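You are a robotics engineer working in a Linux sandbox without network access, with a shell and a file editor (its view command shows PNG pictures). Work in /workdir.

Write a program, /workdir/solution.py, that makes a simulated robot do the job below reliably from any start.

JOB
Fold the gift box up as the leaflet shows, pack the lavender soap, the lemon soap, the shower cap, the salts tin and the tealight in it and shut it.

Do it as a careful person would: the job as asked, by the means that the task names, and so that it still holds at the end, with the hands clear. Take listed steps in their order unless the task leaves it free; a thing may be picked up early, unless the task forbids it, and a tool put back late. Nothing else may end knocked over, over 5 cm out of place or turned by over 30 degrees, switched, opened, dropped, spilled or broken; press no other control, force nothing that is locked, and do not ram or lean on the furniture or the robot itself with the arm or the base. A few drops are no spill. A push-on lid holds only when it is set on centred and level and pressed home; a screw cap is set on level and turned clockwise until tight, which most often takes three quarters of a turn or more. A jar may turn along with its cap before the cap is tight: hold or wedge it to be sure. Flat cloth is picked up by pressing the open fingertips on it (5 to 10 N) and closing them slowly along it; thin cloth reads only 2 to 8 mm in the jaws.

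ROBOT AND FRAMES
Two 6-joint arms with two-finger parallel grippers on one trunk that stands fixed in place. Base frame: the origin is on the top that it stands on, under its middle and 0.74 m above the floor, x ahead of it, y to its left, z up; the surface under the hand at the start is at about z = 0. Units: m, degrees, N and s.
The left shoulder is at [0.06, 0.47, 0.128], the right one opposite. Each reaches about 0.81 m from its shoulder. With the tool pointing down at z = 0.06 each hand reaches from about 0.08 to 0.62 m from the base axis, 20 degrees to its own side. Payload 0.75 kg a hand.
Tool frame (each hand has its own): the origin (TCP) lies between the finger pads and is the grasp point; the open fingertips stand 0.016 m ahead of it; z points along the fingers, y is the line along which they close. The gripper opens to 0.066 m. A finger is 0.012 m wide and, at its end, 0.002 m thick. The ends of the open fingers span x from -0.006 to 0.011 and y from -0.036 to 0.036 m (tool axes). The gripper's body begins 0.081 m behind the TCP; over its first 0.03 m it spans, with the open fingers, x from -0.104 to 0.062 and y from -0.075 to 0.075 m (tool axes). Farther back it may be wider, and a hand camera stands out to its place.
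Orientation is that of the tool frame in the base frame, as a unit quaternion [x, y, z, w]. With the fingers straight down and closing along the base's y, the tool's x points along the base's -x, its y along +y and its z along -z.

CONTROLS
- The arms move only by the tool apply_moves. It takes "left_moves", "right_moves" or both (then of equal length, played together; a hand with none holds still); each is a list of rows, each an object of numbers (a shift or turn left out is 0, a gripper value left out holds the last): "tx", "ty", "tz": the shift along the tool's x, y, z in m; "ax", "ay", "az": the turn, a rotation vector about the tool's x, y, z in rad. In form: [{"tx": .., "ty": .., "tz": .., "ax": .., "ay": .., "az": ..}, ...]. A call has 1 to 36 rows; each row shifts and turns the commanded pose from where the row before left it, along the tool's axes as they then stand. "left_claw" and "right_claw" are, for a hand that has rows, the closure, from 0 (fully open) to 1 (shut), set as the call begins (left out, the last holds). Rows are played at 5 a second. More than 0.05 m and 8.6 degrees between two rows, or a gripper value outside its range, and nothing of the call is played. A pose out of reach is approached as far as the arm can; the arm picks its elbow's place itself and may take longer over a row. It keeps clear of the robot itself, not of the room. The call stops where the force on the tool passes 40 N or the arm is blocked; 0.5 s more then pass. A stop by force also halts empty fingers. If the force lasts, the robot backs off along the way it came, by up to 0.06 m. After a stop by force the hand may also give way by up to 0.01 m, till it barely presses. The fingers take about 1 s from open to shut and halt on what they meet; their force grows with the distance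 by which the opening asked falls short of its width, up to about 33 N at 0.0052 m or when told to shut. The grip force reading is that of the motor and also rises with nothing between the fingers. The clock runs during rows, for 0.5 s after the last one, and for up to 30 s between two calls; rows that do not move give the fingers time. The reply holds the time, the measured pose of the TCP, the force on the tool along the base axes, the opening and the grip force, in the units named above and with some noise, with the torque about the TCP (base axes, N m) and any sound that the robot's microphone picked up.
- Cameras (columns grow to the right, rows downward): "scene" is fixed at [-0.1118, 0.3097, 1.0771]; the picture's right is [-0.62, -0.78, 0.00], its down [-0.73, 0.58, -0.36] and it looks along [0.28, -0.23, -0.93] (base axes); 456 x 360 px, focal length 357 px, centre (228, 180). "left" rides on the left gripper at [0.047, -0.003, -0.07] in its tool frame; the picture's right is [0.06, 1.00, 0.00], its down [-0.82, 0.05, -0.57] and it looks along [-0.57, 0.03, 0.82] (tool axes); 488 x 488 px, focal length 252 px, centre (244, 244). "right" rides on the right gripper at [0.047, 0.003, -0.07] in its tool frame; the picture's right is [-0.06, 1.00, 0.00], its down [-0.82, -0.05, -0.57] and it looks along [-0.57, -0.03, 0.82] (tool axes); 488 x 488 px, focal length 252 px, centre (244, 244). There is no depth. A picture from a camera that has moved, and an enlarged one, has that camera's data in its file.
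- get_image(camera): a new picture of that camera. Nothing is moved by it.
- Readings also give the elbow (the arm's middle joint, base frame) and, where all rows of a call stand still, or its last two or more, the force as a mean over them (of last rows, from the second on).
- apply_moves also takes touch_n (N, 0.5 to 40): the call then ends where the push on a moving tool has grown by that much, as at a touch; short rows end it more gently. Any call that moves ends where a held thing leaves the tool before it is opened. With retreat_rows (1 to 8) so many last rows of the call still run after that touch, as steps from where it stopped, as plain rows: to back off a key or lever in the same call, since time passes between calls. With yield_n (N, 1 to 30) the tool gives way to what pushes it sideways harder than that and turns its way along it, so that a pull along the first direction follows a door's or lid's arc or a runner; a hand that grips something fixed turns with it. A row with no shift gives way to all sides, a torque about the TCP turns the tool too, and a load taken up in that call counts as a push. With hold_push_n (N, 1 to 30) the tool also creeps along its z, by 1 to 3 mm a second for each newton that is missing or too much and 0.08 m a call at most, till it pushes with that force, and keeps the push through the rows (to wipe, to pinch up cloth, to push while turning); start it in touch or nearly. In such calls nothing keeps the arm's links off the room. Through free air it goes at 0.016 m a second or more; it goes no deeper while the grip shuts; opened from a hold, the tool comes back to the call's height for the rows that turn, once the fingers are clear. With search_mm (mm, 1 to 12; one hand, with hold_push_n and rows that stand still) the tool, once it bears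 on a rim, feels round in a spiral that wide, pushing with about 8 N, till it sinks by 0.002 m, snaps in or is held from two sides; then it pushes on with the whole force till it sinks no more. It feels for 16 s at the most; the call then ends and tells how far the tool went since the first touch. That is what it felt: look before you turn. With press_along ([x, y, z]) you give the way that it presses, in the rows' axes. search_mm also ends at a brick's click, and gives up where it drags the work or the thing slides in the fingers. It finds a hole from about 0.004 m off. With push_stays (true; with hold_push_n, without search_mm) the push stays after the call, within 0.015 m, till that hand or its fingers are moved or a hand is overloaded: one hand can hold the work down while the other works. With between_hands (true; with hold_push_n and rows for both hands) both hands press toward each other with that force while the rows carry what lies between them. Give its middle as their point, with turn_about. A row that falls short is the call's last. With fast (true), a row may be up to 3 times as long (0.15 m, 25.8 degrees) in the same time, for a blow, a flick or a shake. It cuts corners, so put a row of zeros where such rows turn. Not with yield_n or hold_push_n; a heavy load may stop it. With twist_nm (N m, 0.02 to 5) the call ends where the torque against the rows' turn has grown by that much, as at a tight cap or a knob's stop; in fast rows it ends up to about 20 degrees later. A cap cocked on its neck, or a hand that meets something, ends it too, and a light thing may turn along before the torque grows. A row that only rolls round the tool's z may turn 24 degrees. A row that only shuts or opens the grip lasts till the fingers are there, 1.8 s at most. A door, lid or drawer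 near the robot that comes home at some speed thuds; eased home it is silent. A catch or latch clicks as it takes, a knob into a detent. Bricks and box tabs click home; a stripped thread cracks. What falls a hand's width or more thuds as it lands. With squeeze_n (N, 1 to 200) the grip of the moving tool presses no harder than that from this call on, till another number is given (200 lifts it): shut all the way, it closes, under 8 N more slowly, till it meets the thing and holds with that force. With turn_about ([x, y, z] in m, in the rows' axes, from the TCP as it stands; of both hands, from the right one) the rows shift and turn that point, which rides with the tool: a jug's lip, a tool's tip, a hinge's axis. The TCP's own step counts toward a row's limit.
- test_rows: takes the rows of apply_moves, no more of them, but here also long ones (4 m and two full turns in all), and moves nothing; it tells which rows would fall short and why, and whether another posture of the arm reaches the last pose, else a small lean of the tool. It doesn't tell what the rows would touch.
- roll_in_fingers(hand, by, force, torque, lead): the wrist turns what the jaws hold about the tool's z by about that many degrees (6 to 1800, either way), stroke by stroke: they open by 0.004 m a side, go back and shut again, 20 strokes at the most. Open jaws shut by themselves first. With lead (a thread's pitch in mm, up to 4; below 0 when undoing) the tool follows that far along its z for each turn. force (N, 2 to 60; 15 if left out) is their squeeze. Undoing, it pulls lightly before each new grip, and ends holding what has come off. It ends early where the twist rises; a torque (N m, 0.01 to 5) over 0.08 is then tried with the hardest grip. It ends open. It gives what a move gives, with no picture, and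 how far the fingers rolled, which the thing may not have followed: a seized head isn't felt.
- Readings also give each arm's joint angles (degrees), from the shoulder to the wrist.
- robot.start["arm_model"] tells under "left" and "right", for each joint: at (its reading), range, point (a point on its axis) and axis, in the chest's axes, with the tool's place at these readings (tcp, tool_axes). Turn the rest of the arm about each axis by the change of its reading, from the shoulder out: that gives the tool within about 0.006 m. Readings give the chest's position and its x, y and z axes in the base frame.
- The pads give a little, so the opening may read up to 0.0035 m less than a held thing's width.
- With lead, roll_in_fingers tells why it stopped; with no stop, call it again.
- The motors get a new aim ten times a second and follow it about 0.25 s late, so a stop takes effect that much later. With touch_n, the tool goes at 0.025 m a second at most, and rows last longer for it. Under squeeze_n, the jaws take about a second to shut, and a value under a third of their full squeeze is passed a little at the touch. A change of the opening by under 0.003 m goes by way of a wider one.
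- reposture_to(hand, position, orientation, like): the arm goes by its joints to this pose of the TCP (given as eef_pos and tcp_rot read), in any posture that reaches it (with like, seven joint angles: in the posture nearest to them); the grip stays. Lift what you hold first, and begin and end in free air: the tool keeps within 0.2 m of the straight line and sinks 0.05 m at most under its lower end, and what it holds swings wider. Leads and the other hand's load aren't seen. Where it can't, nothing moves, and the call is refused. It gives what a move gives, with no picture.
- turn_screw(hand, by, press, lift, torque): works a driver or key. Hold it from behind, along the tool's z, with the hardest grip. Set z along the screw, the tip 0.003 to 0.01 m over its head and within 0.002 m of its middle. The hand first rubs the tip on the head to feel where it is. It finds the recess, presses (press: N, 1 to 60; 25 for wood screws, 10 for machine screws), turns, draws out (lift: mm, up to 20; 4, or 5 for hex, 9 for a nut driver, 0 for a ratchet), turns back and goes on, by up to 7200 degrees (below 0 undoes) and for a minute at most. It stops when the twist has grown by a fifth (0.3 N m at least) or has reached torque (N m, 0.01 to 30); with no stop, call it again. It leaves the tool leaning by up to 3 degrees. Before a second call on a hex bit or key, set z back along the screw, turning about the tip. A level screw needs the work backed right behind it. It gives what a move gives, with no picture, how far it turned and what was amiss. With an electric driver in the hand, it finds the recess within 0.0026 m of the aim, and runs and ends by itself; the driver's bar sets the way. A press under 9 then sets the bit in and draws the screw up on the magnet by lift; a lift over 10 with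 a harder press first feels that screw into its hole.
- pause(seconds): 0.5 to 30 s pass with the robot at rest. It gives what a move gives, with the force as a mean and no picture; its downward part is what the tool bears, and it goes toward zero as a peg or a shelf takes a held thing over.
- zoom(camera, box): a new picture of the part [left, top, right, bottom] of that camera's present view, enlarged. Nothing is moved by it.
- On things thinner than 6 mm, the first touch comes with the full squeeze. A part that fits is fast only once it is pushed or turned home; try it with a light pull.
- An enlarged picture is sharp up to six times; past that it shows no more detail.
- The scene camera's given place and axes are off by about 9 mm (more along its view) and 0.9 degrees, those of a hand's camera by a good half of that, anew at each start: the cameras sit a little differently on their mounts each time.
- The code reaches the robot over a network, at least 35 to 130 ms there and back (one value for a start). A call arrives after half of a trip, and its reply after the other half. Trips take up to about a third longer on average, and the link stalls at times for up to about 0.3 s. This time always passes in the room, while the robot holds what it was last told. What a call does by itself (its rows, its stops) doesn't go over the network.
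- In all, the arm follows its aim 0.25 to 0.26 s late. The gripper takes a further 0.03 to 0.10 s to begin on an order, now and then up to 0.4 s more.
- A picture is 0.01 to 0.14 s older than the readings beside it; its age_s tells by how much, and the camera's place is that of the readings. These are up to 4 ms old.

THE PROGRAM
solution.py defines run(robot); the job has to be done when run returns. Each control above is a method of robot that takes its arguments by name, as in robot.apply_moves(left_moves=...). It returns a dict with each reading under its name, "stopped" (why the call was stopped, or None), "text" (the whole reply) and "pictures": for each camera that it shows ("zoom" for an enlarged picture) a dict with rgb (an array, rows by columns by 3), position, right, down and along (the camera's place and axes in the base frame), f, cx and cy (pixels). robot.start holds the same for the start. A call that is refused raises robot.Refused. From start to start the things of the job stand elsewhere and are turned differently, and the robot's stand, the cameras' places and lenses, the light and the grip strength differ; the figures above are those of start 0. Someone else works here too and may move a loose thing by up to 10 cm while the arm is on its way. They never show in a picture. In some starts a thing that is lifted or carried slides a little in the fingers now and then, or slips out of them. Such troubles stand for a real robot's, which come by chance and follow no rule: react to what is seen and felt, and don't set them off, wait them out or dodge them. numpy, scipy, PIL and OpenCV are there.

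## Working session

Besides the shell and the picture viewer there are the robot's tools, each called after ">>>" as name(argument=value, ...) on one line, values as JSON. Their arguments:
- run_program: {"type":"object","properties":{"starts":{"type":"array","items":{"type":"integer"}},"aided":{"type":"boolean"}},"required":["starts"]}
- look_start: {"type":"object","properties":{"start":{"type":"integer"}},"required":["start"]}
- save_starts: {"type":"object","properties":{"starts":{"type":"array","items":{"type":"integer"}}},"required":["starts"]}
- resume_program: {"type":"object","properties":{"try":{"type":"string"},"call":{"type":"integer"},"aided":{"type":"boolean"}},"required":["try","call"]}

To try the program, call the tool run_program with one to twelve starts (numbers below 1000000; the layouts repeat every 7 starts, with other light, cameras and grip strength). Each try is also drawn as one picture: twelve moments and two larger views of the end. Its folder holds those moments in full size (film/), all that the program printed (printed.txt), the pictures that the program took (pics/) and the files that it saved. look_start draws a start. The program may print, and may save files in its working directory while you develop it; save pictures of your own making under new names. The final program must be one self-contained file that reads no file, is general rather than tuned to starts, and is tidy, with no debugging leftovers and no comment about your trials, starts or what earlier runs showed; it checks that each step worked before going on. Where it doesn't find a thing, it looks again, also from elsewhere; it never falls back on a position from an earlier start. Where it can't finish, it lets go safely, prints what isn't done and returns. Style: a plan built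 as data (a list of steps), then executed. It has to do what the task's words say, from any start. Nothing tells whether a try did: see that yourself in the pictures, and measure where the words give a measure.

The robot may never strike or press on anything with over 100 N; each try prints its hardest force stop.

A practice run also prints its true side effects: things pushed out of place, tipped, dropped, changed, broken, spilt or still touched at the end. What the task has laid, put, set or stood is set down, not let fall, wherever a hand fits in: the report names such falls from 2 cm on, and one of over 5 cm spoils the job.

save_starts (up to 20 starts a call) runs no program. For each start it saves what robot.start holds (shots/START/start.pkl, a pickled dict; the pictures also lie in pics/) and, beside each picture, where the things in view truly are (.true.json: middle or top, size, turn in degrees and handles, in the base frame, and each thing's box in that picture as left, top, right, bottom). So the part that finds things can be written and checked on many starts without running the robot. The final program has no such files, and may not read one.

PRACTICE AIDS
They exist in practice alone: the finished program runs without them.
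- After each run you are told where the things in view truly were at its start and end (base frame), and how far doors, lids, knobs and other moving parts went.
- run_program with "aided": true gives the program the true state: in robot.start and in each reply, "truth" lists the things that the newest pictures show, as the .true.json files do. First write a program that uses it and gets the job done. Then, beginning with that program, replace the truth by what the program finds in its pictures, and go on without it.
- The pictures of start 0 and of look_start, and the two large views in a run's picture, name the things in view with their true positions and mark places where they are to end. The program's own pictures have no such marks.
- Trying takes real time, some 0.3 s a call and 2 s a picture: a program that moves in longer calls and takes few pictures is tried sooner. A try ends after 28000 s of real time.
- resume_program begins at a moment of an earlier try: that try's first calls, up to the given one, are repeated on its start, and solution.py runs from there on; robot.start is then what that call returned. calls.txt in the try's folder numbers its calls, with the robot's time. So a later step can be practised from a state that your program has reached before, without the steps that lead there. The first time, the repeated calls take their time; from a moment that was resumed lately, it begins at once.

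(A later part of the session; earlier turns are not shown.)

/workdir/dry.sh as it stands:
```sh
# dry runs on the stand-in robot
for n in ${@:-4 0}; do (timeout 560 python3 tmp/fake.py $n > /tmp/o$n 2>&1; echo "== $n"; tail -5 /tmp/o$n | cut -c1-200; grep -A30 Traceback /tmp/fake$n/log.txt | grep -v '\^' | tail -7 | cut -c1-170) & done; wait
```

```bash
cd /workdir; sed -n 4,60p tmp/fake.py | cut -c1-220; sh dry.sh 4 2
```

```text
src=open('/workdir/solution.py').read(); G={}; exec(compile(src,'/workdir/solution.py','exec'),G); globals().update({k:v for k,v in G.items() if not k.startswith('__') and k!='print'})
class Fake:
    class Refused(Exception): pass
    def __init__(s,n):
        d=pickle.load(open(f'/workdir/runs/077_start{n}/survey.pkl','rb')); s.start=d['start']; s.t=0; s.log=list(d['log']); s.last={}
        s.T={h:pose(s.start[h+'_eef_pos'],Rotation.from_quat(s.start[h+'_tcp_rot']).as_matrix()) for h in SIGN}; s.w={h:.0658 for h in SIGN}
    def reply(s):
        r=dict(t=s.t,stopped=None,text='')
        for h,T in s.T.items():
            r.update({h+'_eef_pos':T[:3,3],h+'_tcp_rot':Rotation.from_matrix(T[:3,:3]).as_quat(),h+'_joint angles':np.insert(ik(h,T),2,0),h+'_force':[0,0,0],h+'_grip_width':s.w[h]})
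        return r
    def apply_moves(s,**k):
        text=''
        for h in SIGN:
            rows=k.get(h+'_moves',[]); assert len(rows)<=36
            for r in rows:
                v=[r.get(x,0) for x in ROW]; assert np.linalg.norm(v[:3])<=.05 and np.linalg.norm(v[3:])<=.15
            if rows: n=len(rows); s.T[h]=fk(h,CELL_[0].arms[h].goal)
            if h+'_claw' in k:
                assert rows; s.w[h]=.044 if k.get("squeeze_n")==16 else max(.002,.0658*(1-k[h+"_claw"]))
                if k.get('squeeze_n')==200: text='click click'
        s.t+=n*.2+.6; return dict(s.reply(),text=text)
    def pause(s,seconds): s.t+=seconds; return s.reply()
    def get_image(s,camera):
        if s.log: e=s.log.pop(0); assert e['cam']==camera; s.last[camera]=e['pic']; return dict(pictures={camera:e['pic']},truth=e['truth'])
        return dict(pictures=s.last)
n=int(sys.argv[1]) if len(sys.argv)>1 else 4
os.makedirs(f'/tmp/fake{n}',exist_ok=True); os.chdir(f'/tmp/fake{n}'); os.system('rm -f *')
CELL_=[]; _i=Cell.__init__; _s=Cell.survey
def init(s,r): _i(s,r); CELL_.append(s)
def survey(s):
    f=f'/tmp/fake_survey{n}.pkl'
    if os.path.exists(f) and len(sys.argv)<3:
        x,P,m,s.free,P2=pickle.load(open(f,'rb')); s.belief.x,s.belief.P=x,P; s.adopt(s.belief); s.ground=Ground(*m)
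        for k in P2: s.items[k].pose=P2[k]
        while s.robot.r.log: s.robot.get_image(camera=s.robot.r.log[0]['cam'])
        s.keep()
    else: _s(s); pickle.dump((s.belief.x,s.belief.P,s.ground.maps,s.free,{k:i.pose for k,i in s.items.items()}),open(f,'wb'))
    def after(b,views,chance,seek=False):
        b=copy.deepcopy(b); b.P=np.diag(np.minimum(np.diag(b.P),1e-4*(np.arange(59)<2)+1.*(np.arange(59)>1))); b.x[FOLDS[HINGES.index('lid')]]+=3*(b.x[FOLDS[HINGES.index('lid')]]>84); return Outcome(b,100,100,100)
    Belief.after=after; G['fit_item']=lambda views,item,near,*a:(near,.9); Arm.learn=lambda s:None
Cell.__init__=init; Cell.survey=survey; pickle_dump=pickle.dump
t=time.time(); f=Fake(n); G['run'](f); print('ok sim',round(f.t),'cpu',round(time.time()-t,1))
== 4
The box is folded, packed and shut.
ok sim 978 cpu 73.3
== 2
raise the back wall and shut the lid: no way to slide the box
raise the back wall and shut the lid: no way to slide the box
raise the back wall and shut the lid: no way to slide the box
The box is folded, packed and shut.
ok sim 1187 cpu 230.4
```

```bash
cd /workdir; ls; grep -n "no way to slide" -B12 /tmp/fake2/log.txt | head -80
```

```text
dry.sh
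final.py
ground.pkl
lib0.py
log.txt
mk.sh
old
pics
runs
shots
show.sh
solution.py
src
start0
sum.sh
tmp
649-  536 r t1016 at 0 230 12 err 0 0 0 F 0 0 0 w2.0     
650-  537 l t1018 at 0 0 6 err 0 0 0 F 0 0 0 w2.0 s0    
651-  537 r t1018 at 0 230 3 err 0 0 0 F 0 0 0 w2.0 s-0    
652-  538 l t1019 at 0 0 6 err 0 0 0 F 0 0 0 w2.0 s0    
653-  538 r t1019 at 0 230 3 err 0 0 0 F 0 0 0 w2.0 s-0    
654-SLIDE to 174 79 174
655-  539 l t1021 at 1 -1 6 err 0 0 0 F 0 0 0 w2.0 s0    
656-  539 r t1021 at -1 229 3 err 0 0 0 F 0 0 0 w2.0 s-0    
657- * 540 scene x1 0.00 box 175 78 173 0s
658-  541 l t1023 at 1 -1 41 err 0 0 0 F 0 0 0 w2.0 s0    
659-  541 r t1023 at -1 229 38 err 0 0 0 F 0 0 0 w2.0 s-0    
660- * 542 left x1 0.00 box 175 78 173 0s
661:!!! raise the back wall and shut the lid: no way to slide the box
662-  543 l t1025 at 1 -1 111 err 0 0 0 F 0 0 0 w2.0 s0    
663-  544 r t1027 at -1 229 108 err 0 0 0 F 0 0 0 w2.0 s-0    
664- * 545 scene x1 0.00 box 175 78 173 0s
665:!!! raise the back wall and shut the lid: no way to slide the box
666-  546 l t1030 at 1 -1 181 err 0 0 0 F 0 0 0 w2.0 s0    
667-  547 r t1032 at -1 229 178 err 0 0 0 F 0 0 0 w2.0 s-0    
668- * 548 scene x1 0.00 box 175 78 173 0s
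669:!!! raise the back wall and shut the lid: no way to slide the box
670- * 549 scene x1 0.00 box 175 78 173 0s
671:!!! raise the back wall and shut the lid: no way to slide the box
672- * 550 scene x1 0.00 box 175 78 173 0s
673:!!! raise the back wall and shut the lid: no way to slide the box
674- * 551 scene x1 0.00 box 175 78 173 0s
675:!!! raise the back wall and shut the lid: no way to slide the box
676- * 552 scene x1 0.00 box 175 78 173 0s
677:!!! raise the back wall and shut the lid: no way to slide the box
678- * 553 scene x1 0.00 box 175 78 173 0s
679:!!! raise the back wall and shut the lid: no way to slide the box
680- * 554 scene x1 0.00 box 175 78 173 0s
681:!!! raise the back wall and shut the lid: no way to slide the box
```

```bash
cd /workdir; cat src/stage.py
```

```text
# ---------------------------------------------------------------- moving the items
def grasp_options():
    """Ways to hold an item across its short side, in the item's frame."""
    return Part([Option([aim(vec(0, 0, 0.005 + 0.0055 * sin(abs(lean))), leaning(X, lean), roll * Y)], abs(lean) / 25)
                 for lean in (0, 20, -20) for roll in (1, -1)], [OPEN], 0.075)


GRASPS, UPRIGHT = grasp_options(), slice(2)


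def grasp_costs(cell, hand, item, places, width):
    """For each place of an item and each grasp: what it costs this hand among the other things."""
    costs = GRASPS.costs(cell, hand, places, 0.003)
    good = np.isfinite(costs)
    a = hand_balls((places[:, None] @ GRASPS.keys[:, 1])[good], width)
    card = apply(cell.box, card_points(cell.angles))
    card = card[card[:, 2] > 0.008]
    room = np.minimum(gap(a, cell.item_balls(item)), 2 * point_gap(a, card))
    costs[good] += np.where(room > -0.012, 150 * np.maximum(0.006 - room, 0), np.inf)
    astride = (np.abs(apply(np.linalg.inv(places), card)[..., :2]) < vec(item.size[0], width) / 2 + 0.005).all(-1).any(-1)
    return np.where(astride[:, None], np.inf, costs)


def handiness(cell, hand, item, places):
    """For each place of an item, what it costs this hand to take it from there with upright fingers."""
    stances = places[:, None] @ item.turns
    return grasp_costs(cell, hand, item, stances.reshape(-1, 4, 4), OPEN)[:, UPRIGHT].reshape(len(places), -1).min(1)


def takers(cell, item):
    return [hand for hand in SIGN if np.isfinite(handiness(cell, hand, item, item.pose[None])[0])]


def elbow_room(cell, item, spots):
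    """For each spot, how much room an item has there."""
    a = with_radii(spots[:, None] * (1, 1, 0) + 0.01 * Z, np.linalg.norm(item.rim, axis=1).max())
    return np.min([lookup(cell.ground.table, spots) - 0.04, cell.ground.gap(a) - 0.01, gap(a, cell.item_balls(item)),
                   point_gap(a, apply(cell.box, card_points(cell.angles)))]
                  + [post_gap(a, *plinth, 1) for plinth in PLINTHS], 0)


def ways_out(cell, item):
    """Places to which an item that cannot be grasped where it lies can be drawn, and what taking it from there costs."""
    shifts = np.array([length * turn(2, heading) @ X for length in (0.035, 0.06, 0.09) for heading in range(0, 360, 15)])
    rooms = np.array([elbow_room(cell, item, item.pose[:3, 3] + share * shifts) for share in (0, 0.33, 0.66, 1)])
    places = pose(np.r_[[NONE], shifts[rooms.min(0) > np.minimum(rooms[0], 0) - 0.004]]) @ item.pose
    return places, np.min([handiness(cell, hand, item, places) for hand in SIGN], 0)


def pull(cell, item, places, extra):
    """With shut fingertips on its top, draw an item from the first of some places to the best of them."""
    tips = pressing([item.size[2] * Z])
    card = apply(cell.box, card_points(cell.angles))
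    a = hand_balls(places[:, None] @ tips.keys[:, 1], 0)
    clear = np.minimum(gap(a, cell.item_balls(item)), point_gap(a, card)) > 0
    costs = np.array([np.where(clear, tips.costs(cell, hand, places, 0.004), np.inf) for hand in SIGN])
    total = costs[:, :1] + costs + extra[:, None] + 30 * np.linalg.norm(places[:, :3, 3] - item.pose[:3, 3], axis=1)[:, None]
    if not np.isfinite(total.min()):
        raise Trouble("no way to get at the " + item.name)
    h, p, t = np.unravel_index(total.argmin(), total.shape)
    hand, before, tip = list(SIGN)[h], item.pose, tips.keys[t, 1]
    hover, shift = raised(before @ tip, 0.05), places[p, :3, 3] - before[:3, 3]
    cell.travel(hand, hover, 0.045)
    cell.spot(hand, item)
    if close_to(before, item.pose, 0.015, 360) and close_to(hover, cell.arms[hand].aim, 0.02, 5):
        touch = pose(item.pose[:3, 3], before[:3, :3]) @ tip
        cell.jaws(hand, 0)
        cell.press({hand: touch})
        cell.go(hand, pose(shift) @ touch, 0.006, 2 * unit(shift) - 6 * Z)
        item.pose = pose(shift) @ item.pose
        cell.go(hand, raised(cell.arms[hand].aim, 0.06), 0.02)
        cell.jaws(hand, 0.045)
        cell.spot(hand, item)


def choose_grasp(cell, item, places, extra):
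    """The best hand, the item's pose as it is grasped, the grasp, and the place to take it to."""
    starts = item.pose @ item.turns
    best, choice = np.inf, None
    for hand in SIGN:
        picks = grasp_costs(cell, hand, item, starts, OPEN)
        if np.isfinite(picks).any():
            rolls = [ik(hand, T[:, None] @ GRASPS.keys[:, 1])[..., 5] for T in (starts, places)]
            total = (picks[:, None] + grasp_costs(cell, hand, item, places, item.size[1] + 0.01) + extra[:, None]
                     + np.abs(rolls[0][:, None] - rolls[1]) / 600 + np.abs(rolls[0] - cell.arms[hand].q[5])[:, None] / 600)
            s, p, g = np.unravel_index(total.argmin(), total.shape)
            if total[s, p, g] < best:
                best, choice = total[s, p, g], (hand, starts[s], GRASPS.keys[g, 1], places[p])
    if choice is None:
        raise Trouble("no way to take the " + item.name)
    return choice


def grips(cell, hand, item):
    return abs(cell.arms[hand].width - item.size[1]) < 0.007


def set_down(cell, hand, item, place, grasp):
    goal = place @ grasp
    cell.poise({hand: goal}, 0.025, carrying=True)
    cell.go(hand, goal, 0.005, -1.5 * Z, carrying=True)
    cell.jaws(hand, item.size[1] + 0.01)
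    item.pose = place
    cell.go(hand, raised(goal, 0.065), 0.02)


def carry(cell, item, places, extra, boxed=False):
    """Take an item to the best of some places and set it down there; if that fails, put it back or find it again."""
    cell.let_up()
    for _ in range(6):
        if not takers(cell, item):
            pull(cell, item, *ways_out(cell, item))
            continue
        hand, start, grasp, place = choose_grasp(cell, item, places, extra)
        hover, box = raised(start @ grasp, 0.06), cell.box
        cell.travel(hand, hover, OPEN)
        cell.spot(hand, item)
        start = pose(item.pose[:3, 3], (start if item.round else item.pose)[:3, :3])
        if close_to(hover, raised(start @ grasp, 0.06), 0.02, 20) and close_to(hover, cell.arms[hand].aim, 0.02, 5):
            break
    else:
        raise Trouble("the %s does not stay put" % item.name)
    cell.poise({hand: start @ grasp}, 0.03)
    cell.go(hand, start @ grasp, 0.01)
    cell.jaws(hand, 0, 6, squeeze_n=16)
    try:
        if not grips(cell, hand, item):
            raise Trouble("the %s is not in the fingers" % item.name)
        cell.travel(hand, raised(place @ grasp, 0.065), load=item)
        if not grips(cell, hand, item):
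            raise Trouble("the %s has slipped out" % item.name)
        grasp = cell.grasp_seen(hand, item, grasp)
        if boxed and not close_to(box, cell.box, 0.025, 8):
            raise Moved("the box has moved")
        set_down(cell, hand, item, cell.box @ np.linalg.inv(box) @ place if boxed else place, grasp)
    except Trouble:
        cell.jaws(hand, 0)
        if grips(cell, hand, item):
            cell.travel(hand, raised(start @ grasp, 0.065), load=item)
            set_down(cell, hand, item, start, grasp)
        else:
            item.pose = pose(cell.arms[hand].pose[:3, 3] * (1, 1, 0))
            cell.jaws(hand, OPEN)
            cell.back_off()
            cell.search(item)
        raise
    cell.spot(hand, item)


def park(cell, item, busy, box):
    """Set an item aside, off the busy balls and well off the line along which the box gets slid."""
    spots = np.c_[GRID[::4, ::4].reshape(-1, 2), np.zeros(GRID[::4, ::4, 0].size)]
    spots = spots[np.minimum(elbow_room(cell, item, spots), gap(with_radii(spots[:, None], 0.04), busy)) > 0.025]
    x, y, _ = apply(np.linalg.inv(box), spots).T
    extra = (20 * np.maximum(0.28 - np.hypot(x, y - np.clip(y, -0.2, 0.5)), 0)
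             + 3 * np.linalg.norm(spots - item.pose[:3, 3], axis=1) + 6 * np.maximum(0.05 - spots[:, 0], 0))
    best = np.argsort(extra)[:150]
    places = pose(spots[best, None], turn(2, np.arange(0, 180, 45))).reshape(-1, 4, 4)
    carry(cell, item, places, np.repeat(extra[best], 4))


def clear_way(cell, busy, box):
    """Set aside the items that are in the way of these balls; tell whether there were any."""
    found = [item for item in cell.items.values() if not cell.holds(item) and gap(item.balls, busy) < 0.012]
    for item in sorted(found, key=lambda item: -np.linalg.norm(item.pose[:3, 3] - box[:3, 3])):
        park(cell, item, busy, box)
    return bool(found)


class Packing:
    """The job of putting an item in its place in the box, with a hand that can take it from where it lies."""

    def __init__(self, cell, load):
        self.item, self.card = cell.items[load.name], thinned(card_points(cell.angles))
        self.hands = takers(cell, self.item)
        self.room = 0 if self.hands or cell.holds(self.item) else 0.14
        self.hands = self.hands or [min(SIGN, key=lambda hand: np.linalg.norm(SHOULDER[hand] - self.item.pose[:3, 3]))]

    def solve(self, cell, boxes, slack=0.0):
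        costs = [GRASPS.costs(cell, hand, boxes @ self.item.slot, slack)[:, UPRIGHT].min(1) for hand in self.hands]
        crowding = self.room - cdist(apply(np.linalg.inv(boxes), self.item.pose[:3, 3])[:, :2], self.card[:, :2]).min(1)
        return cell.ground.card_cost(boxes, self.card, slack) + np.min(costs, 0) + 100 * np.maximum(crowding, 0), [None] * len(boxes)

    def prepare(self, cell, choice):
        return cell


def pack(cell, load):
    """Set an item in its place, midway between its neighbours; one that lies amiss in the box may have to be drawn there."""
    item = cell.items[load.name]
    item.packings += 1
    if cell.holds(item) and not takers(cell, item):
        place = pose((cell.box @ item.slot)[:3, 3], item.pose[:3, :3])
        pull(cell, item, np.array([item.pose, place]), vec(np.inf, 0))
        return
    shifts = np.arange(-0.006, 0.007, 0.0015)
    places = cell.box @ pose(shifts[:, None] * X) @ item.slot
    crowding = np.maximum(0.012 - gap(item.balls_at(places), cell.item_balls(item)), 0)
    places = places[np.argmin(crowding + 0.3 * np.abs(shifts))] @ pose(R=turn(2, np.arange(0, 360, 90 if item.round else 180)))
    carry(cell, item, places, np.zeros(len(places)), True)


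# ---------------------------------------------------------------- moving the box
class Stations:
    """Poses that the box can be slid to, the easiest first, by ways that keep well off other things."""

    def __init__(self, cell):
        yaw, card = yaw_of(cell.box), thinned(np.r_[card_points(cell.angles), COVER["floor"] + 0.02 * Z])
        headings = 180 * round(yaw / 180) + np.arange(-45, 46, 7.5) if cell.angles["back"] < RAISED else [yaw]
        grid = np.stack(np.meshgrid(np.arange(0.056, 0.42, 0.012), np.arange(-0.3, 0.301, 0.025), headings), -1)
        self.places = np.r_[[(*cell.box[:2, 3], yaw)], grid.reshape(-1, 3)]
        risk = cell.ground.card_cost(flat(*self.places.T), card, 0.12, 0.018)
        i, j = cKDTree(self.places / (0.012, 0.025, 7.5)).query_pairs(2.3, output_type="ndarray").T
        toll = np.linalg.norm((self.places[i] - self.places[j]) / (1, 1, 250), axis=1) * (8 + 8 * (risk[i] ** 2 + risk[j] ** 2))
        effort, self.before = dijkstra(sparse.csr_matrix((toll + 1e-6, (i, j)), (len(risk),) * 2), False, 0, True)
        self.order = np.argsort(effort)[1:np.isfinite(effort).sum()]
        self.boxes, self.effort = flat(*self.places[self.order].T), effort[self.order]

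    def way(self, k):
        """The box's poses on the way to one of them."""
        stops = [self.order[k]]
        while stops[0]:
            stops.insert(0, self.before[stops[0]])
        boxes = flat(*self.places[stops].T)
        return np.array([T for a, b in zip(boxes, boxes[1:]) for T in blend(a, b, 0.013, 2.6)])


DRAG_ROWS = {"floor": (0, -0.035, 0.045, -0.06), "back": (0.122,), "lid": (0.23, 0.19, 0.27)}


@functools.lru_cache(None)
def drag_options(panel):
    return pressing([(x, y, CARD) for y in DRAG_ROWS[panel] for x in (0, 0.055, -0.055)])


def standing(cell):
    """Points, in the box frame, on what stands in the way of fingers that slide the box."""
    card = card_points(cell.angles | ({"back": 0, "lid": 0} if cell.angles["back"] < RAISED else {}))
    return np.r_[card[card[:, 2] > 0.008], cell.contents()]


def choose_drag(cell, way):
    """Fingertips that lead the box as far along the way as can be.

    One can shift it, it takes two to turn it; where they can, they keep out of a box that has things in it."""
    lying, boxes, card = cell.angles["back"] < RAISED, np.r_[cell.box[None], way], standing(cell)

    @functools.lru_cache(None)
    def costs(hand, panel):
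        part = drag_options(panel)
        room = point_gap(part.balls, card).min(1)
        return np.maximum.accumulate(part.costs(cell, hand, boxes, 0.002)) + np.where(room > 0.004, 80 * np.maximum(0.025 - room, 0), np.inf)
    outside, astride = ([[(hand, panel), (OTHER[hand], "lid")] for hand in SIGN if lying] for panel in ("back", "floor"))
    singles = [[(hand, "floor")] for hand in SIGN if abs(yaw_of(np.linalg.inv(cell.box) @ way[-1])) < 2]
    choices = [outside] * bool(len(cell.contents())) + [singles + astride + outside]
    for teams, end in itertools.product(choices, range(len(way), 0, -1)):
        for team in sorted(teams, key=lambda team: sum(costs(*member)[end].min() + 1 for member in team)):
            picks = [(hand, drag_options(panel), costs(hand, panel)[end].argmin()) for hand, panel in team]
            if all(np.isfinite(costs(*member)[end].min()) for member in team) and (len(team) == 1 or all(
                    gap(*[part.arm(cell, hand, box, k) for hand, part, k in picks]) > 0.012 for box in boxes[:end + 1:3])):
                return way[:end], {hand: part.keys[k, 1] for hand, part, k in picks}
    raise Trouble("no way to slide the box")


def drag(cell, hands, way):
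    """Lead the box along a stretch of its way with the fingertips that stand on it."""
    before = cell.box
    tips = {hand: np.linalg.inv(before) @ cell.arms[hand].aim for hand in hands}
    shifts = {hand: (way[-1] @ T - before @ T)[:3, 3] for hand, T in tips.items()}
    longest = max(map(np.linalg.norm, shifts.values())) + 1e-4
    pushes = {}
    for hand, shift in shifts.items():
        cell.arms[hand].bear(-0.004, 0.0007)
        outward = unit(cell.arms[hand].pose[:3, 3] - SHOULDER[hand]) @ shift
        down = max(np.linalg.norm(shift) - 0.25 * outward, 0.5 * longest)
        pushes[hand] = (12 if len(cell.contents()) else 9) * (0.6 * shift - down * Z) / longest
    steps = [T for a, b in zip([before, *way], way) for T in blend(a, b, 0.007, 1.3)]
    cell.slid(way[-1])
    cell.play({hand: [box @ T for box in [before, before] + steps] for hand, T in tips.items()}, pushes)


def slide(cell, way):
    """Slide the box along the way, or as far as it goes without setting the fingertips anew; look between the stretches."""
    way, tips = choose_drag(cell, way)
    start, card = cell.box, thinned(card_points(cell.angles))
    boxes = np.r_[start[None], way]
    busy = [with_radii(apply(boxes[min(2, len(way)):], card), 0.008)] + [hand_balls(boxes @ T, 0) for T in tips.values()]
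    clear_way(cell, np.concatenate([a.reshape(-1, 4) for a in busy]), way[-1])
    slope = np.tan(np.radians(cell.angles["back"]))
    cell.bring({hand: (cell.box @ raised(T, 0.035 + slope * max(T[1, 3] - HY, 0)), 0) for hand, T in tips.items()})
    cell.confirm(next(iter(tips)), start)
    cell.press({hand: cell.box @ T for hand, T in tips.items()})

    def slipped(hand):
        before, now = point_gap(hand_balls(np.array([tips[hand], np.linalg.inv(cell.box) @ cell.arms[hand].pose]), 0), standing(cell))
        return now < min(before - 0.005, 0.014)
    try:
        for k, stretch in enumerate(np.array_split(way, len(way) // 5 + 1) + [way[-1:]]):
            if k:
                cell.look("scene")
                arrived = close_to(cell.box, way[-1], 0.007, 2 if len(tips) > 1 else 360)
                if arrived or any(map(slipped, tips)) or not close_to(cell.box, stretch[0], 0.035, 10):
                    break
            drag(cell, tips, stretch if len(tips) > 1 else pose(stretch[:, :3, 3], cell.box[:3, :3]))
        cell.let_up()
    except Trouble:
        cell.back_off()
    cell.look(next(iter(tips)), True)


def best_station(cell, jobs):
    """A way to a pose of the box that suits the first job that can be done at all, and if possible the others."""
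    stations = Stations(cell)
    boxes, effort = stations.boxes, stations.effort
    for job in jobs.values():
        costs = np.full(len(boxes), np.inf)
        for k in range(0, len(boxes), 150):
            if np.sort(costs)[7] < effort[k] + 0.3:
                break
            costs[k:k + 150] = job.solve(cell, boxes[k:k + 150])[0] + effort[k:k + 150]
        best = np.argsort(costs)[:min(40, np.isfinite(costs).sum())]
        if len(best):
            later = sum(0.5 * np.minimum(other.solve(cell, boxes[best])[0], 3)
                        for other in jobs.values() if other is not job)
            return stations.way(best[np.argmin(costs[best] + later)])
    raise Trouble("no place for the box from which to go on")


def stage(cell, step):
    """Choose a part of a step, and see to it that the box lies right for it and that no item is in the way."""
    for slides in range(8):
        jobs = step.order(cell, step.parts)
        patience = slides + 3 * (step.order is in_turn and step.parts[0] not in jobs)
        solved = {part: job.solve(cell, cell.box[None], 0.004 if patience else 0.001) for part, job in jobs.items()}
        if not solved:
            raise Trouble("it seems done already")
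        part = min(solved, key=lambda part: solved[part][0][0])
        (cost,), (choice,) = solved[part]
        if cost < 3 - min(cell.setbacks, 2) + 2 * patience:
            return part, jobs[part].prepare(cell, choice)
        slide(cell, best_station(cell, jobs))
    raise Trouble("the box does not come to lie right")
```

```bash
cd /workdir; cat dry.sh; cat src/dev.py; cat tmp/t11.py; sed -n 600,660p /tmp/fake2/log.txt
```

```text
# dry runs on the stand-in robot
for n in ${@:-4 0}; do (timeout 560 python3 tmp/fake.py $n > /tmp/o$n 2>&1; echo "== $n"; tail -5 /tmp/o$n | cut -c1-200; grep -A30 Traceback /tmp/fake$n/log.txt | grep -v '\^' | tail -7 | cut -c1-170) & done; wait


import pickle, time, json, os, traceback
np.set_printoptions(precision=4,suppress=True,linewidth=160)
def say(*a):
    with open('log.txt','a') as f: f.write(' '.join(map(str,a))+'\n')
print=lambda *a,_p=print:(_p(*a),say('!!!',*a))
def r1(v,k=1000,d=1): return ' '.join('%g'%x for x in np.round(np.asarray(v)*k,d)+0)
class Counter:
    def __init__(s,robot,n=0): s.r=robot; s.n=n; s.start=robot.start; s.Refused=robot.Refused; s.truth={}; s.pics=0; s.fresh={}
    def __getattr__(s,k):
        def f(**kw):
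            out=getattr(s.r,k)(**kw); s.n+=1
            if k=='get_image':
                s.fresh={x['name']:x for x in out.get('truth') or []}; s.truth.update(s.fresh)
                pickle.dump((kw['camera'],out['pictures'][kw['camera']],s.fresh),open('pic%d.pkl'%s.n,'wb'))
            return out
        return f
def hinge_truth(T):
    seen={}
    for k,x in T.items():
        if k.startswith('gift box ') and 'now' in x:
            k=k[9:].replace('lid ','').replace('wall top','top').replace(' wall','')
            seen[k[6:]+'+' if k.startswith('right') else k[5:]+'-' if k.startswith('left') else k]=x['now']
    return seen
Base=Cell
def load(robot,run,n):
    c=Cell(robot); d=pickle.load(open('/workdir/runs/%s/st%d.pkl'%(run,n),'rb')); c.__dict__.update(d); c.robot.n=n
    c.ground,c.free=pickle.load(open('/workdir/runs/%s/ground.pkl'%run,'rb')); c.ground=Ground(*c.ground); c.keep()
    c.belief=Belief.__new__(Belief); c.belief.former=np.zeros(59); c.belief.locked=np.zeros(59,bool); c.belief.__dict__.update(d['belief'])
    for k in ('arms','items'):
        cls=Arm if k=='arms' else Item
        for name,v in d[k].items(): o=cls.__new__(cls); o.sag=0.0; o.__dict__.update(v); getattr(c,k)[name]=o
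    return c
_G=Ground.__init__
def _g(s,table,height): _G(s,table,height); s.maps=(table,height)
Ground.__init__=_g
class Cell(Base):
    def __init__(s,robot): Base.__init__(s,Counter(robot)); s.t0=time.time()
    def keep(s): pickle.dump((s.ground.maps,s.free),open('ground.pkl','wb'))
    def save(s,tag=''):
        d=dict(arms={h:a.__dict__ for h,a in s.arms.items()},items={h:a.__dict__ for h,a in s.items.items()},belief=s.belief.__dict__,box=s.box,angles=s.angles,clicks=s.clicks)
        pickle.dump(d,open('st%d.pkl'%s.robot.n,'wb'))
    def survey(s):
        Base.survey(s); s.keep(); s.save(); say('SURVEY',s.robot.n,'cpu%.0f'%time.process_time(),s.boxerr(),*[s.itemerr(i) for i in s.items.values()])
    def boxerr(s):
        t=s.robot.fresh.get('gift box'); out='box %s %.0f'%(r1(s.box[:2,3],d=0),yaw_of(s.box))
        if t: out+=' e(%s %.1f)'%(r1(s.box[:2,3]-t['centre'][:2],d=0),(yaw_of(s.box)-t['yaw']+180)%360-180)+(' TILT %s'%t['tilt'] if t.get('tilt',0)>1.5 else '')
        return out
    def itemerr(s,i):
        t=s.robot.truth.get(i.name)
        if i.pose is None or not t: return i.name[:3]+('?' if i.pose is None else '')
        return '%s(%s %.0f)'%(i.name[:3],r1(i.pose[:3,3]+i.size[2]/2*Z-t['centre'],d=0),0 if i.round else (yaw_of(i.pose)-t['yaw']+90)%180-90)
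    def play(s,paths,push=None,*a,**k):
        q0={h:s.arms[h].q for h in paths}
        try: Base.play(s,paths,push,*a,**k)
        finally:
            for h in paths:
                A=s.arms[h]; T=A.pose; B=s.box[:3,:3].T
                say(' ',s.robot.n,h[0],'t%.0f'%s.reply['t'],'at',r1(apply(np.linalg.inv(s.box),apply(T,TIP*Z)),d=0),'err',r1(B@(T-paths[h][-1])[:3,3]),'F',r1(B@A.force,1,0),'w%.1f'%(A.width*1000),'s%.0f'%(A.sag*1000) if A.sag else '',s.reply['stopped'] or '','CLICK'*s.reply['text'].count('click'),'THUD'*s.reply['text'].count('thud'),s.reply['text'][s.reply['text'].find('out of reach')-40:][:200] if 'out of reach' in s.reply['text'] else '')
                if not A.push.any() and not s.reply['stopped']:
                    with open('track.txt','a') as f: f.write(json.dumps([h,s.robot.n,A.q.tolist(),A.goal.tolist(),ik(h,A.command).tolist(),A.bias.tolist(),q0[h].tolist(),ik(h,paths[h][max(-2,-len(paths[h]))]).tolist(),A.offset.tolist(),len(paths[h]),float(T[2,3])])+'\n')
            s.save()
    def wait(s,t): Base.wait(s,t); s.save()
    def look(s,cam,seek=False):
        old=dict(s.angles); t=time.process_time(); n=s.robot.n; s.save(); v=Base.look(s,cam,seek); T=hinge_truth(s.robot.fresh)
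        say(' *',s.robot.n,cam,'x%d'%(s.robot.n-n),'%.2f'%LAST[0],s.boxerr(),*['%s=%.0f~%.0f(%s)'%(k,a,s.doubt(k),T.get(k,'')) for k,a in s.angles.items() if abs(a-old.get(k,0))>3 or abs(a-T.get(k,a))>5],'%.0fs'%(time.process_time()-t))
        s.save(); return v
    def sees(s,item,view,*spread):
        ok=Base.sees(s,item,view,*spread); say(' * sees',ok,'%.2f'%LAST[1],s.itemerr(item)); return ok
    def search(s,item):
        say('SEARCH',item.name,s.itemerr(item)); Base.search(s,item); say('  found %.2f'%LAST[1],s.itemerr(item))
    def peek(s,name): say('PEEK',name); Base.peek(s,name)
    def slid(s,box): say('SLIDE to',r1(box[:2,3],d=0),round(yaw_of(box))); Base.slid(s,box)
LAST=[0,0]
def _wrap(owner,name,after):
    f=owner[name] if isinstance(owner,dict) else getattr(owner,name)
    def g(*a,**k):
        out=f(*a,**k); after(out,*a); return out
    owner.__setitem__(name,g) if isinstance(owner,dict) else setattr(owner,name,g)
_wrap(Belief,'after',lambda o,*a:LAST.__setitem__(0,o[2]/(o[3]+5)))
_wrap(globals(),'fit_item',lambda o,*a:LAST.__setitem__(1,o[1]))
_wrap(globals(),'seek_item',lambda o,*a:LAST.__setitem__(1,o[1]))
_wrap(globals(),'stage',lambda o,c,j:say('PART',o[0].name,o[0].action.__name__,c.robot.n,'t%.0f'%c.reply['t'],'real%.0f'%(time.time()-c.t0),getattr(o[1],'hand',''),c.boxerr()))
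_wrap(globals(),'choose_grasp',lambda o,c,i,*a:say('GRASP',i.name,o[0],'to',r1(o[3][:2,3],d=0)))
_pull=pull
def pull(c,i,*a): say('PULL',i.name,r1(i.pose[:2,3],d=0)); _pull(c,i,*a); say('  pulled',r1(i.pose[:2,3],d=0))
_wrap(Fold,'check',lambda o,f,c,u:say('RESULT',f.name,'%.1f~%.1f'%(c.angles[f.name],c.doubt(f.name)),hinge_truth(c.robot.truth).get(f.name),*['%s=%.0f(%s)'%(k,c.angles[k],hinge_truth(c.robot.truth).get(k)) for k in f.hinges if k!=f.name],'OK' if f.done(c) else 'NOT DONE'))
_perform=perform
def perform(c,step): say('STEP',step.title,c.robot.n); c.save(); _perform(c,step)
_run=run
def run(robot):
    try: _run(robot)
    except Exception as e: say(traceback.format_exc()); print('CRASH',repr(e))
def resume(robot,run,n,first,last=99):
    c=load(robot,run,n)
    try:
        for step in PLAN[first:last]: perform(c,step)
    except Exception as e: say(traceback.format_exc()); print('CRASH',repr(e))
import sys; sys.path.insert(0,'/workdir'); sys.path.insert(0,'/workdir/tmp')
from solution import *
import solution as S, pickle
class R:
    Refused=Exception
    start=pickle.load(open('/workdir/shots/0/start.pkl','rb'))
def get(run,n): return load(R,run,n)
if __name__=='__main__':
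  from PIL import Image
  ims=[]
  for run,n in (('083_start0',254),('083_start5',199),('083_start2',246)):
    c=get(run,n); card=thinned(card_points(c.angles))
    a=with_radii(apply(c.box[None],card),0.002); h=a[:,card[:,2]>0.008]
    print(run,[c.ground.card_cost(c.box[None],card,s)[0] for s in (0.003,0.01,0.03)],'things',c.ground.gap(a),'table',lookup(c.ground.table,a).min(-1)+0.07,'mast',mast_gap(h,0.02),[post_gap(h,SHOULDER[x],0.075,1) for x in SIGN])
    t,H=c.ground.maps; im=np.zeros(t.shape+(3,),'u1'); im[t]=90; im[H>=0]=np.c_[np.clip(120+H[H>=0]*600,0,255),0*H[H>=0],0*H[H>=0]]
    p=np.rint((a[0,:,:2]-CORNER)/CELL).astype(int); im[p[:,0],p[:,1]]=(0,255,200)
    p=np.rint((vec(0.32,-0.11)-CORNER)/CELL).astype(int); im[p[0],p[1]]=255
    ims.append(im[::-1,::-1][20:200])
  Image.fromarray(np.concatenate(ims,1)).resize((1800,360),0).save('/workdir/tmp/a.png')
PART tealight pack 503 t954 real104  box 187 55 165
GRASP tealight right to 176 13
  504 r t957 at -278 179 65 err 0 0 0 F 0 0 0 w65.8     
 * sees True 0.00 tea(369 -49 0 0)
  506 r t959 at -278 179 35 err 0 0 0 F 0 0 0 w65.8     
  507 r t961 at -278 179 5 err 0 0 0 F 0 0 0 w65.8 s0    
  508 r t963 at -278 179 5 err 0 0 0 F 0 0 0 w44.0 s0    
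  509 r t967 at 0 43 73 err 0 0 0 F 0 0 0 w44.0     
 * 510 right x1 0.00 box 187 55 165 0s
 * sees True 0.00 tea(135 154 68 0)
  511 r t968 at 0 43 33 err 0 0 0 F 0 0 0 w44.0     
  512 r t970 at 0 43 8 err 0 0 0 F 0 0 0 w44.0 s-0    
  513 r t972 at 0 43 8 err 0 0 0 F 0 0 0 w47.9 s-0    
  514 r t974 at 0 43 73 err 0 0 0 F 0 0 0 w47.9 s-0    
 * sees True 0.00 tea(135 154 3 0)
  516 r t980 at -246 477 262 err 0 0 0 F 0 0 0 w47.9     
  517 l t984 at -38 -30 153 err 0 0 0 F 0 0 0 w65.8     
 * sees True 0.00 sho(16 514 3 -13)
 * sees True 0.00 lav(154 323 3 -21)
 * sees True 0.00 lem(6 196 3 55)
 * sees True 0.00 sal(-47 182 3 0)
 * sees True 0.00 tea(135 154 3 0)
STEP see that wings and flap still stand 518
PEEK wing+
  519 l t989 at -3 -431 262 err 0 0 0 F 0 0 0 w65.8     
  520 r t993 at 95 184 165 err 0 0 0 F 0 0 0 w65.8     
 * 521 right x1 0.00 box 187 55 165 0s
STEP raise the back wall and shut the lid 521
 * 522 scene x1 0.00 box 187 55 165 0s
  523 r t998 at 0 230 38 err 0 0 0 F 0 0 0 w2.0     
  524 l t1003 at 0 0 41 err 0 0 0 F 0 0 0 w2.0     
 * 525 left x1 0.00 box 187 55 165 0s
  526 l t1005 at 0 0 15 err 0 0 0 F 0 0 0 w2.0     
  526 r t1005 at 0 230 12 err 0 0 0 F 0 0 0 w2.0     
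  527 l t1007 at 0 0 6 err 0 0 0 F 0 0 0 w2.0     
  527 r t1007 at 0 230 3 err 0 0 0 F 0 0 0 w2.0 s-0    
  528 l t1008 at 0 0 6 err 0 0 0 F 0 0 0 w2.0     
  528 r t1008 at 0 230 3 err 0 0 0 F 0 0 0 w2.0 s-0    
SLIDE to 176 75 172
  529 l t1010 at 2 -3 6 err 0 0 0 F 0 0 0 w2.0     
  529 r t1010 at -2 227 3 err 0 0 0 F 0 0 0 w2.0 s-0    
 * 530 scene x1 0.00 box 178 72 171 0s
  531 l t1012 at 2 -3 41 err 0 0 0 F 0 0 0 w2.0     
  531 r t1012 at -2 227 38 err 0 0 0 F 0 0 0 w2.0 s-0    
 * 532 left x1 0.00 box 178 72 171 0s
  533 l t1013 at 0 0 41 err 0 0 0 F 0 0 0 w2.0     
  534 r t1015 at 0 230 38 err 0 0 0 F 0 0 0 w2.0     
 * 535 left x1 0.00 box 178 72 171 0s
  536 l t1016 at 0 0 15 err 0 0 0 F 0 0 0 w2.0     
  536 r t1016 at 0 230 12 err 0 0 0 F 0 0 0 w2.0     
  537 l t1018 at 0 0 6 err 0 0 0 F 0 0 0 w2.0 s0    
  537 r t1018 at 0 230 3 err 0 0 0 F 0 0 0 w2.0 s-0    
  538 l t1019 at 0 0 6 err 0 0 0 F 0 0 0 w2.0 s0    
  538 r t1019 at 0 230 3 err 0 0 0 F 0 0 0 w2.0 s-0    
SLIDE to 174 79 174
  539 l t1021 at 1 -1 6 err 0 0 0 F 0 0 0 w2.0 s0    
  539 r t1021 at -1 229 3 err 0 0 0 F 0 0 0 w2.0 s-0    
 * 540 scene x1 0.00 box 175 78 173 0s
  541 l t1023 at 1 -1 41 err 0 0 0 F 0 0 0 w2.0 s0    
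  541 r t1023 at -1 229 38 err 0 0 0 F 0 0 0 w2.0 s-0    
 * 542 left x1 0.00 box 175 78 173 0s
```

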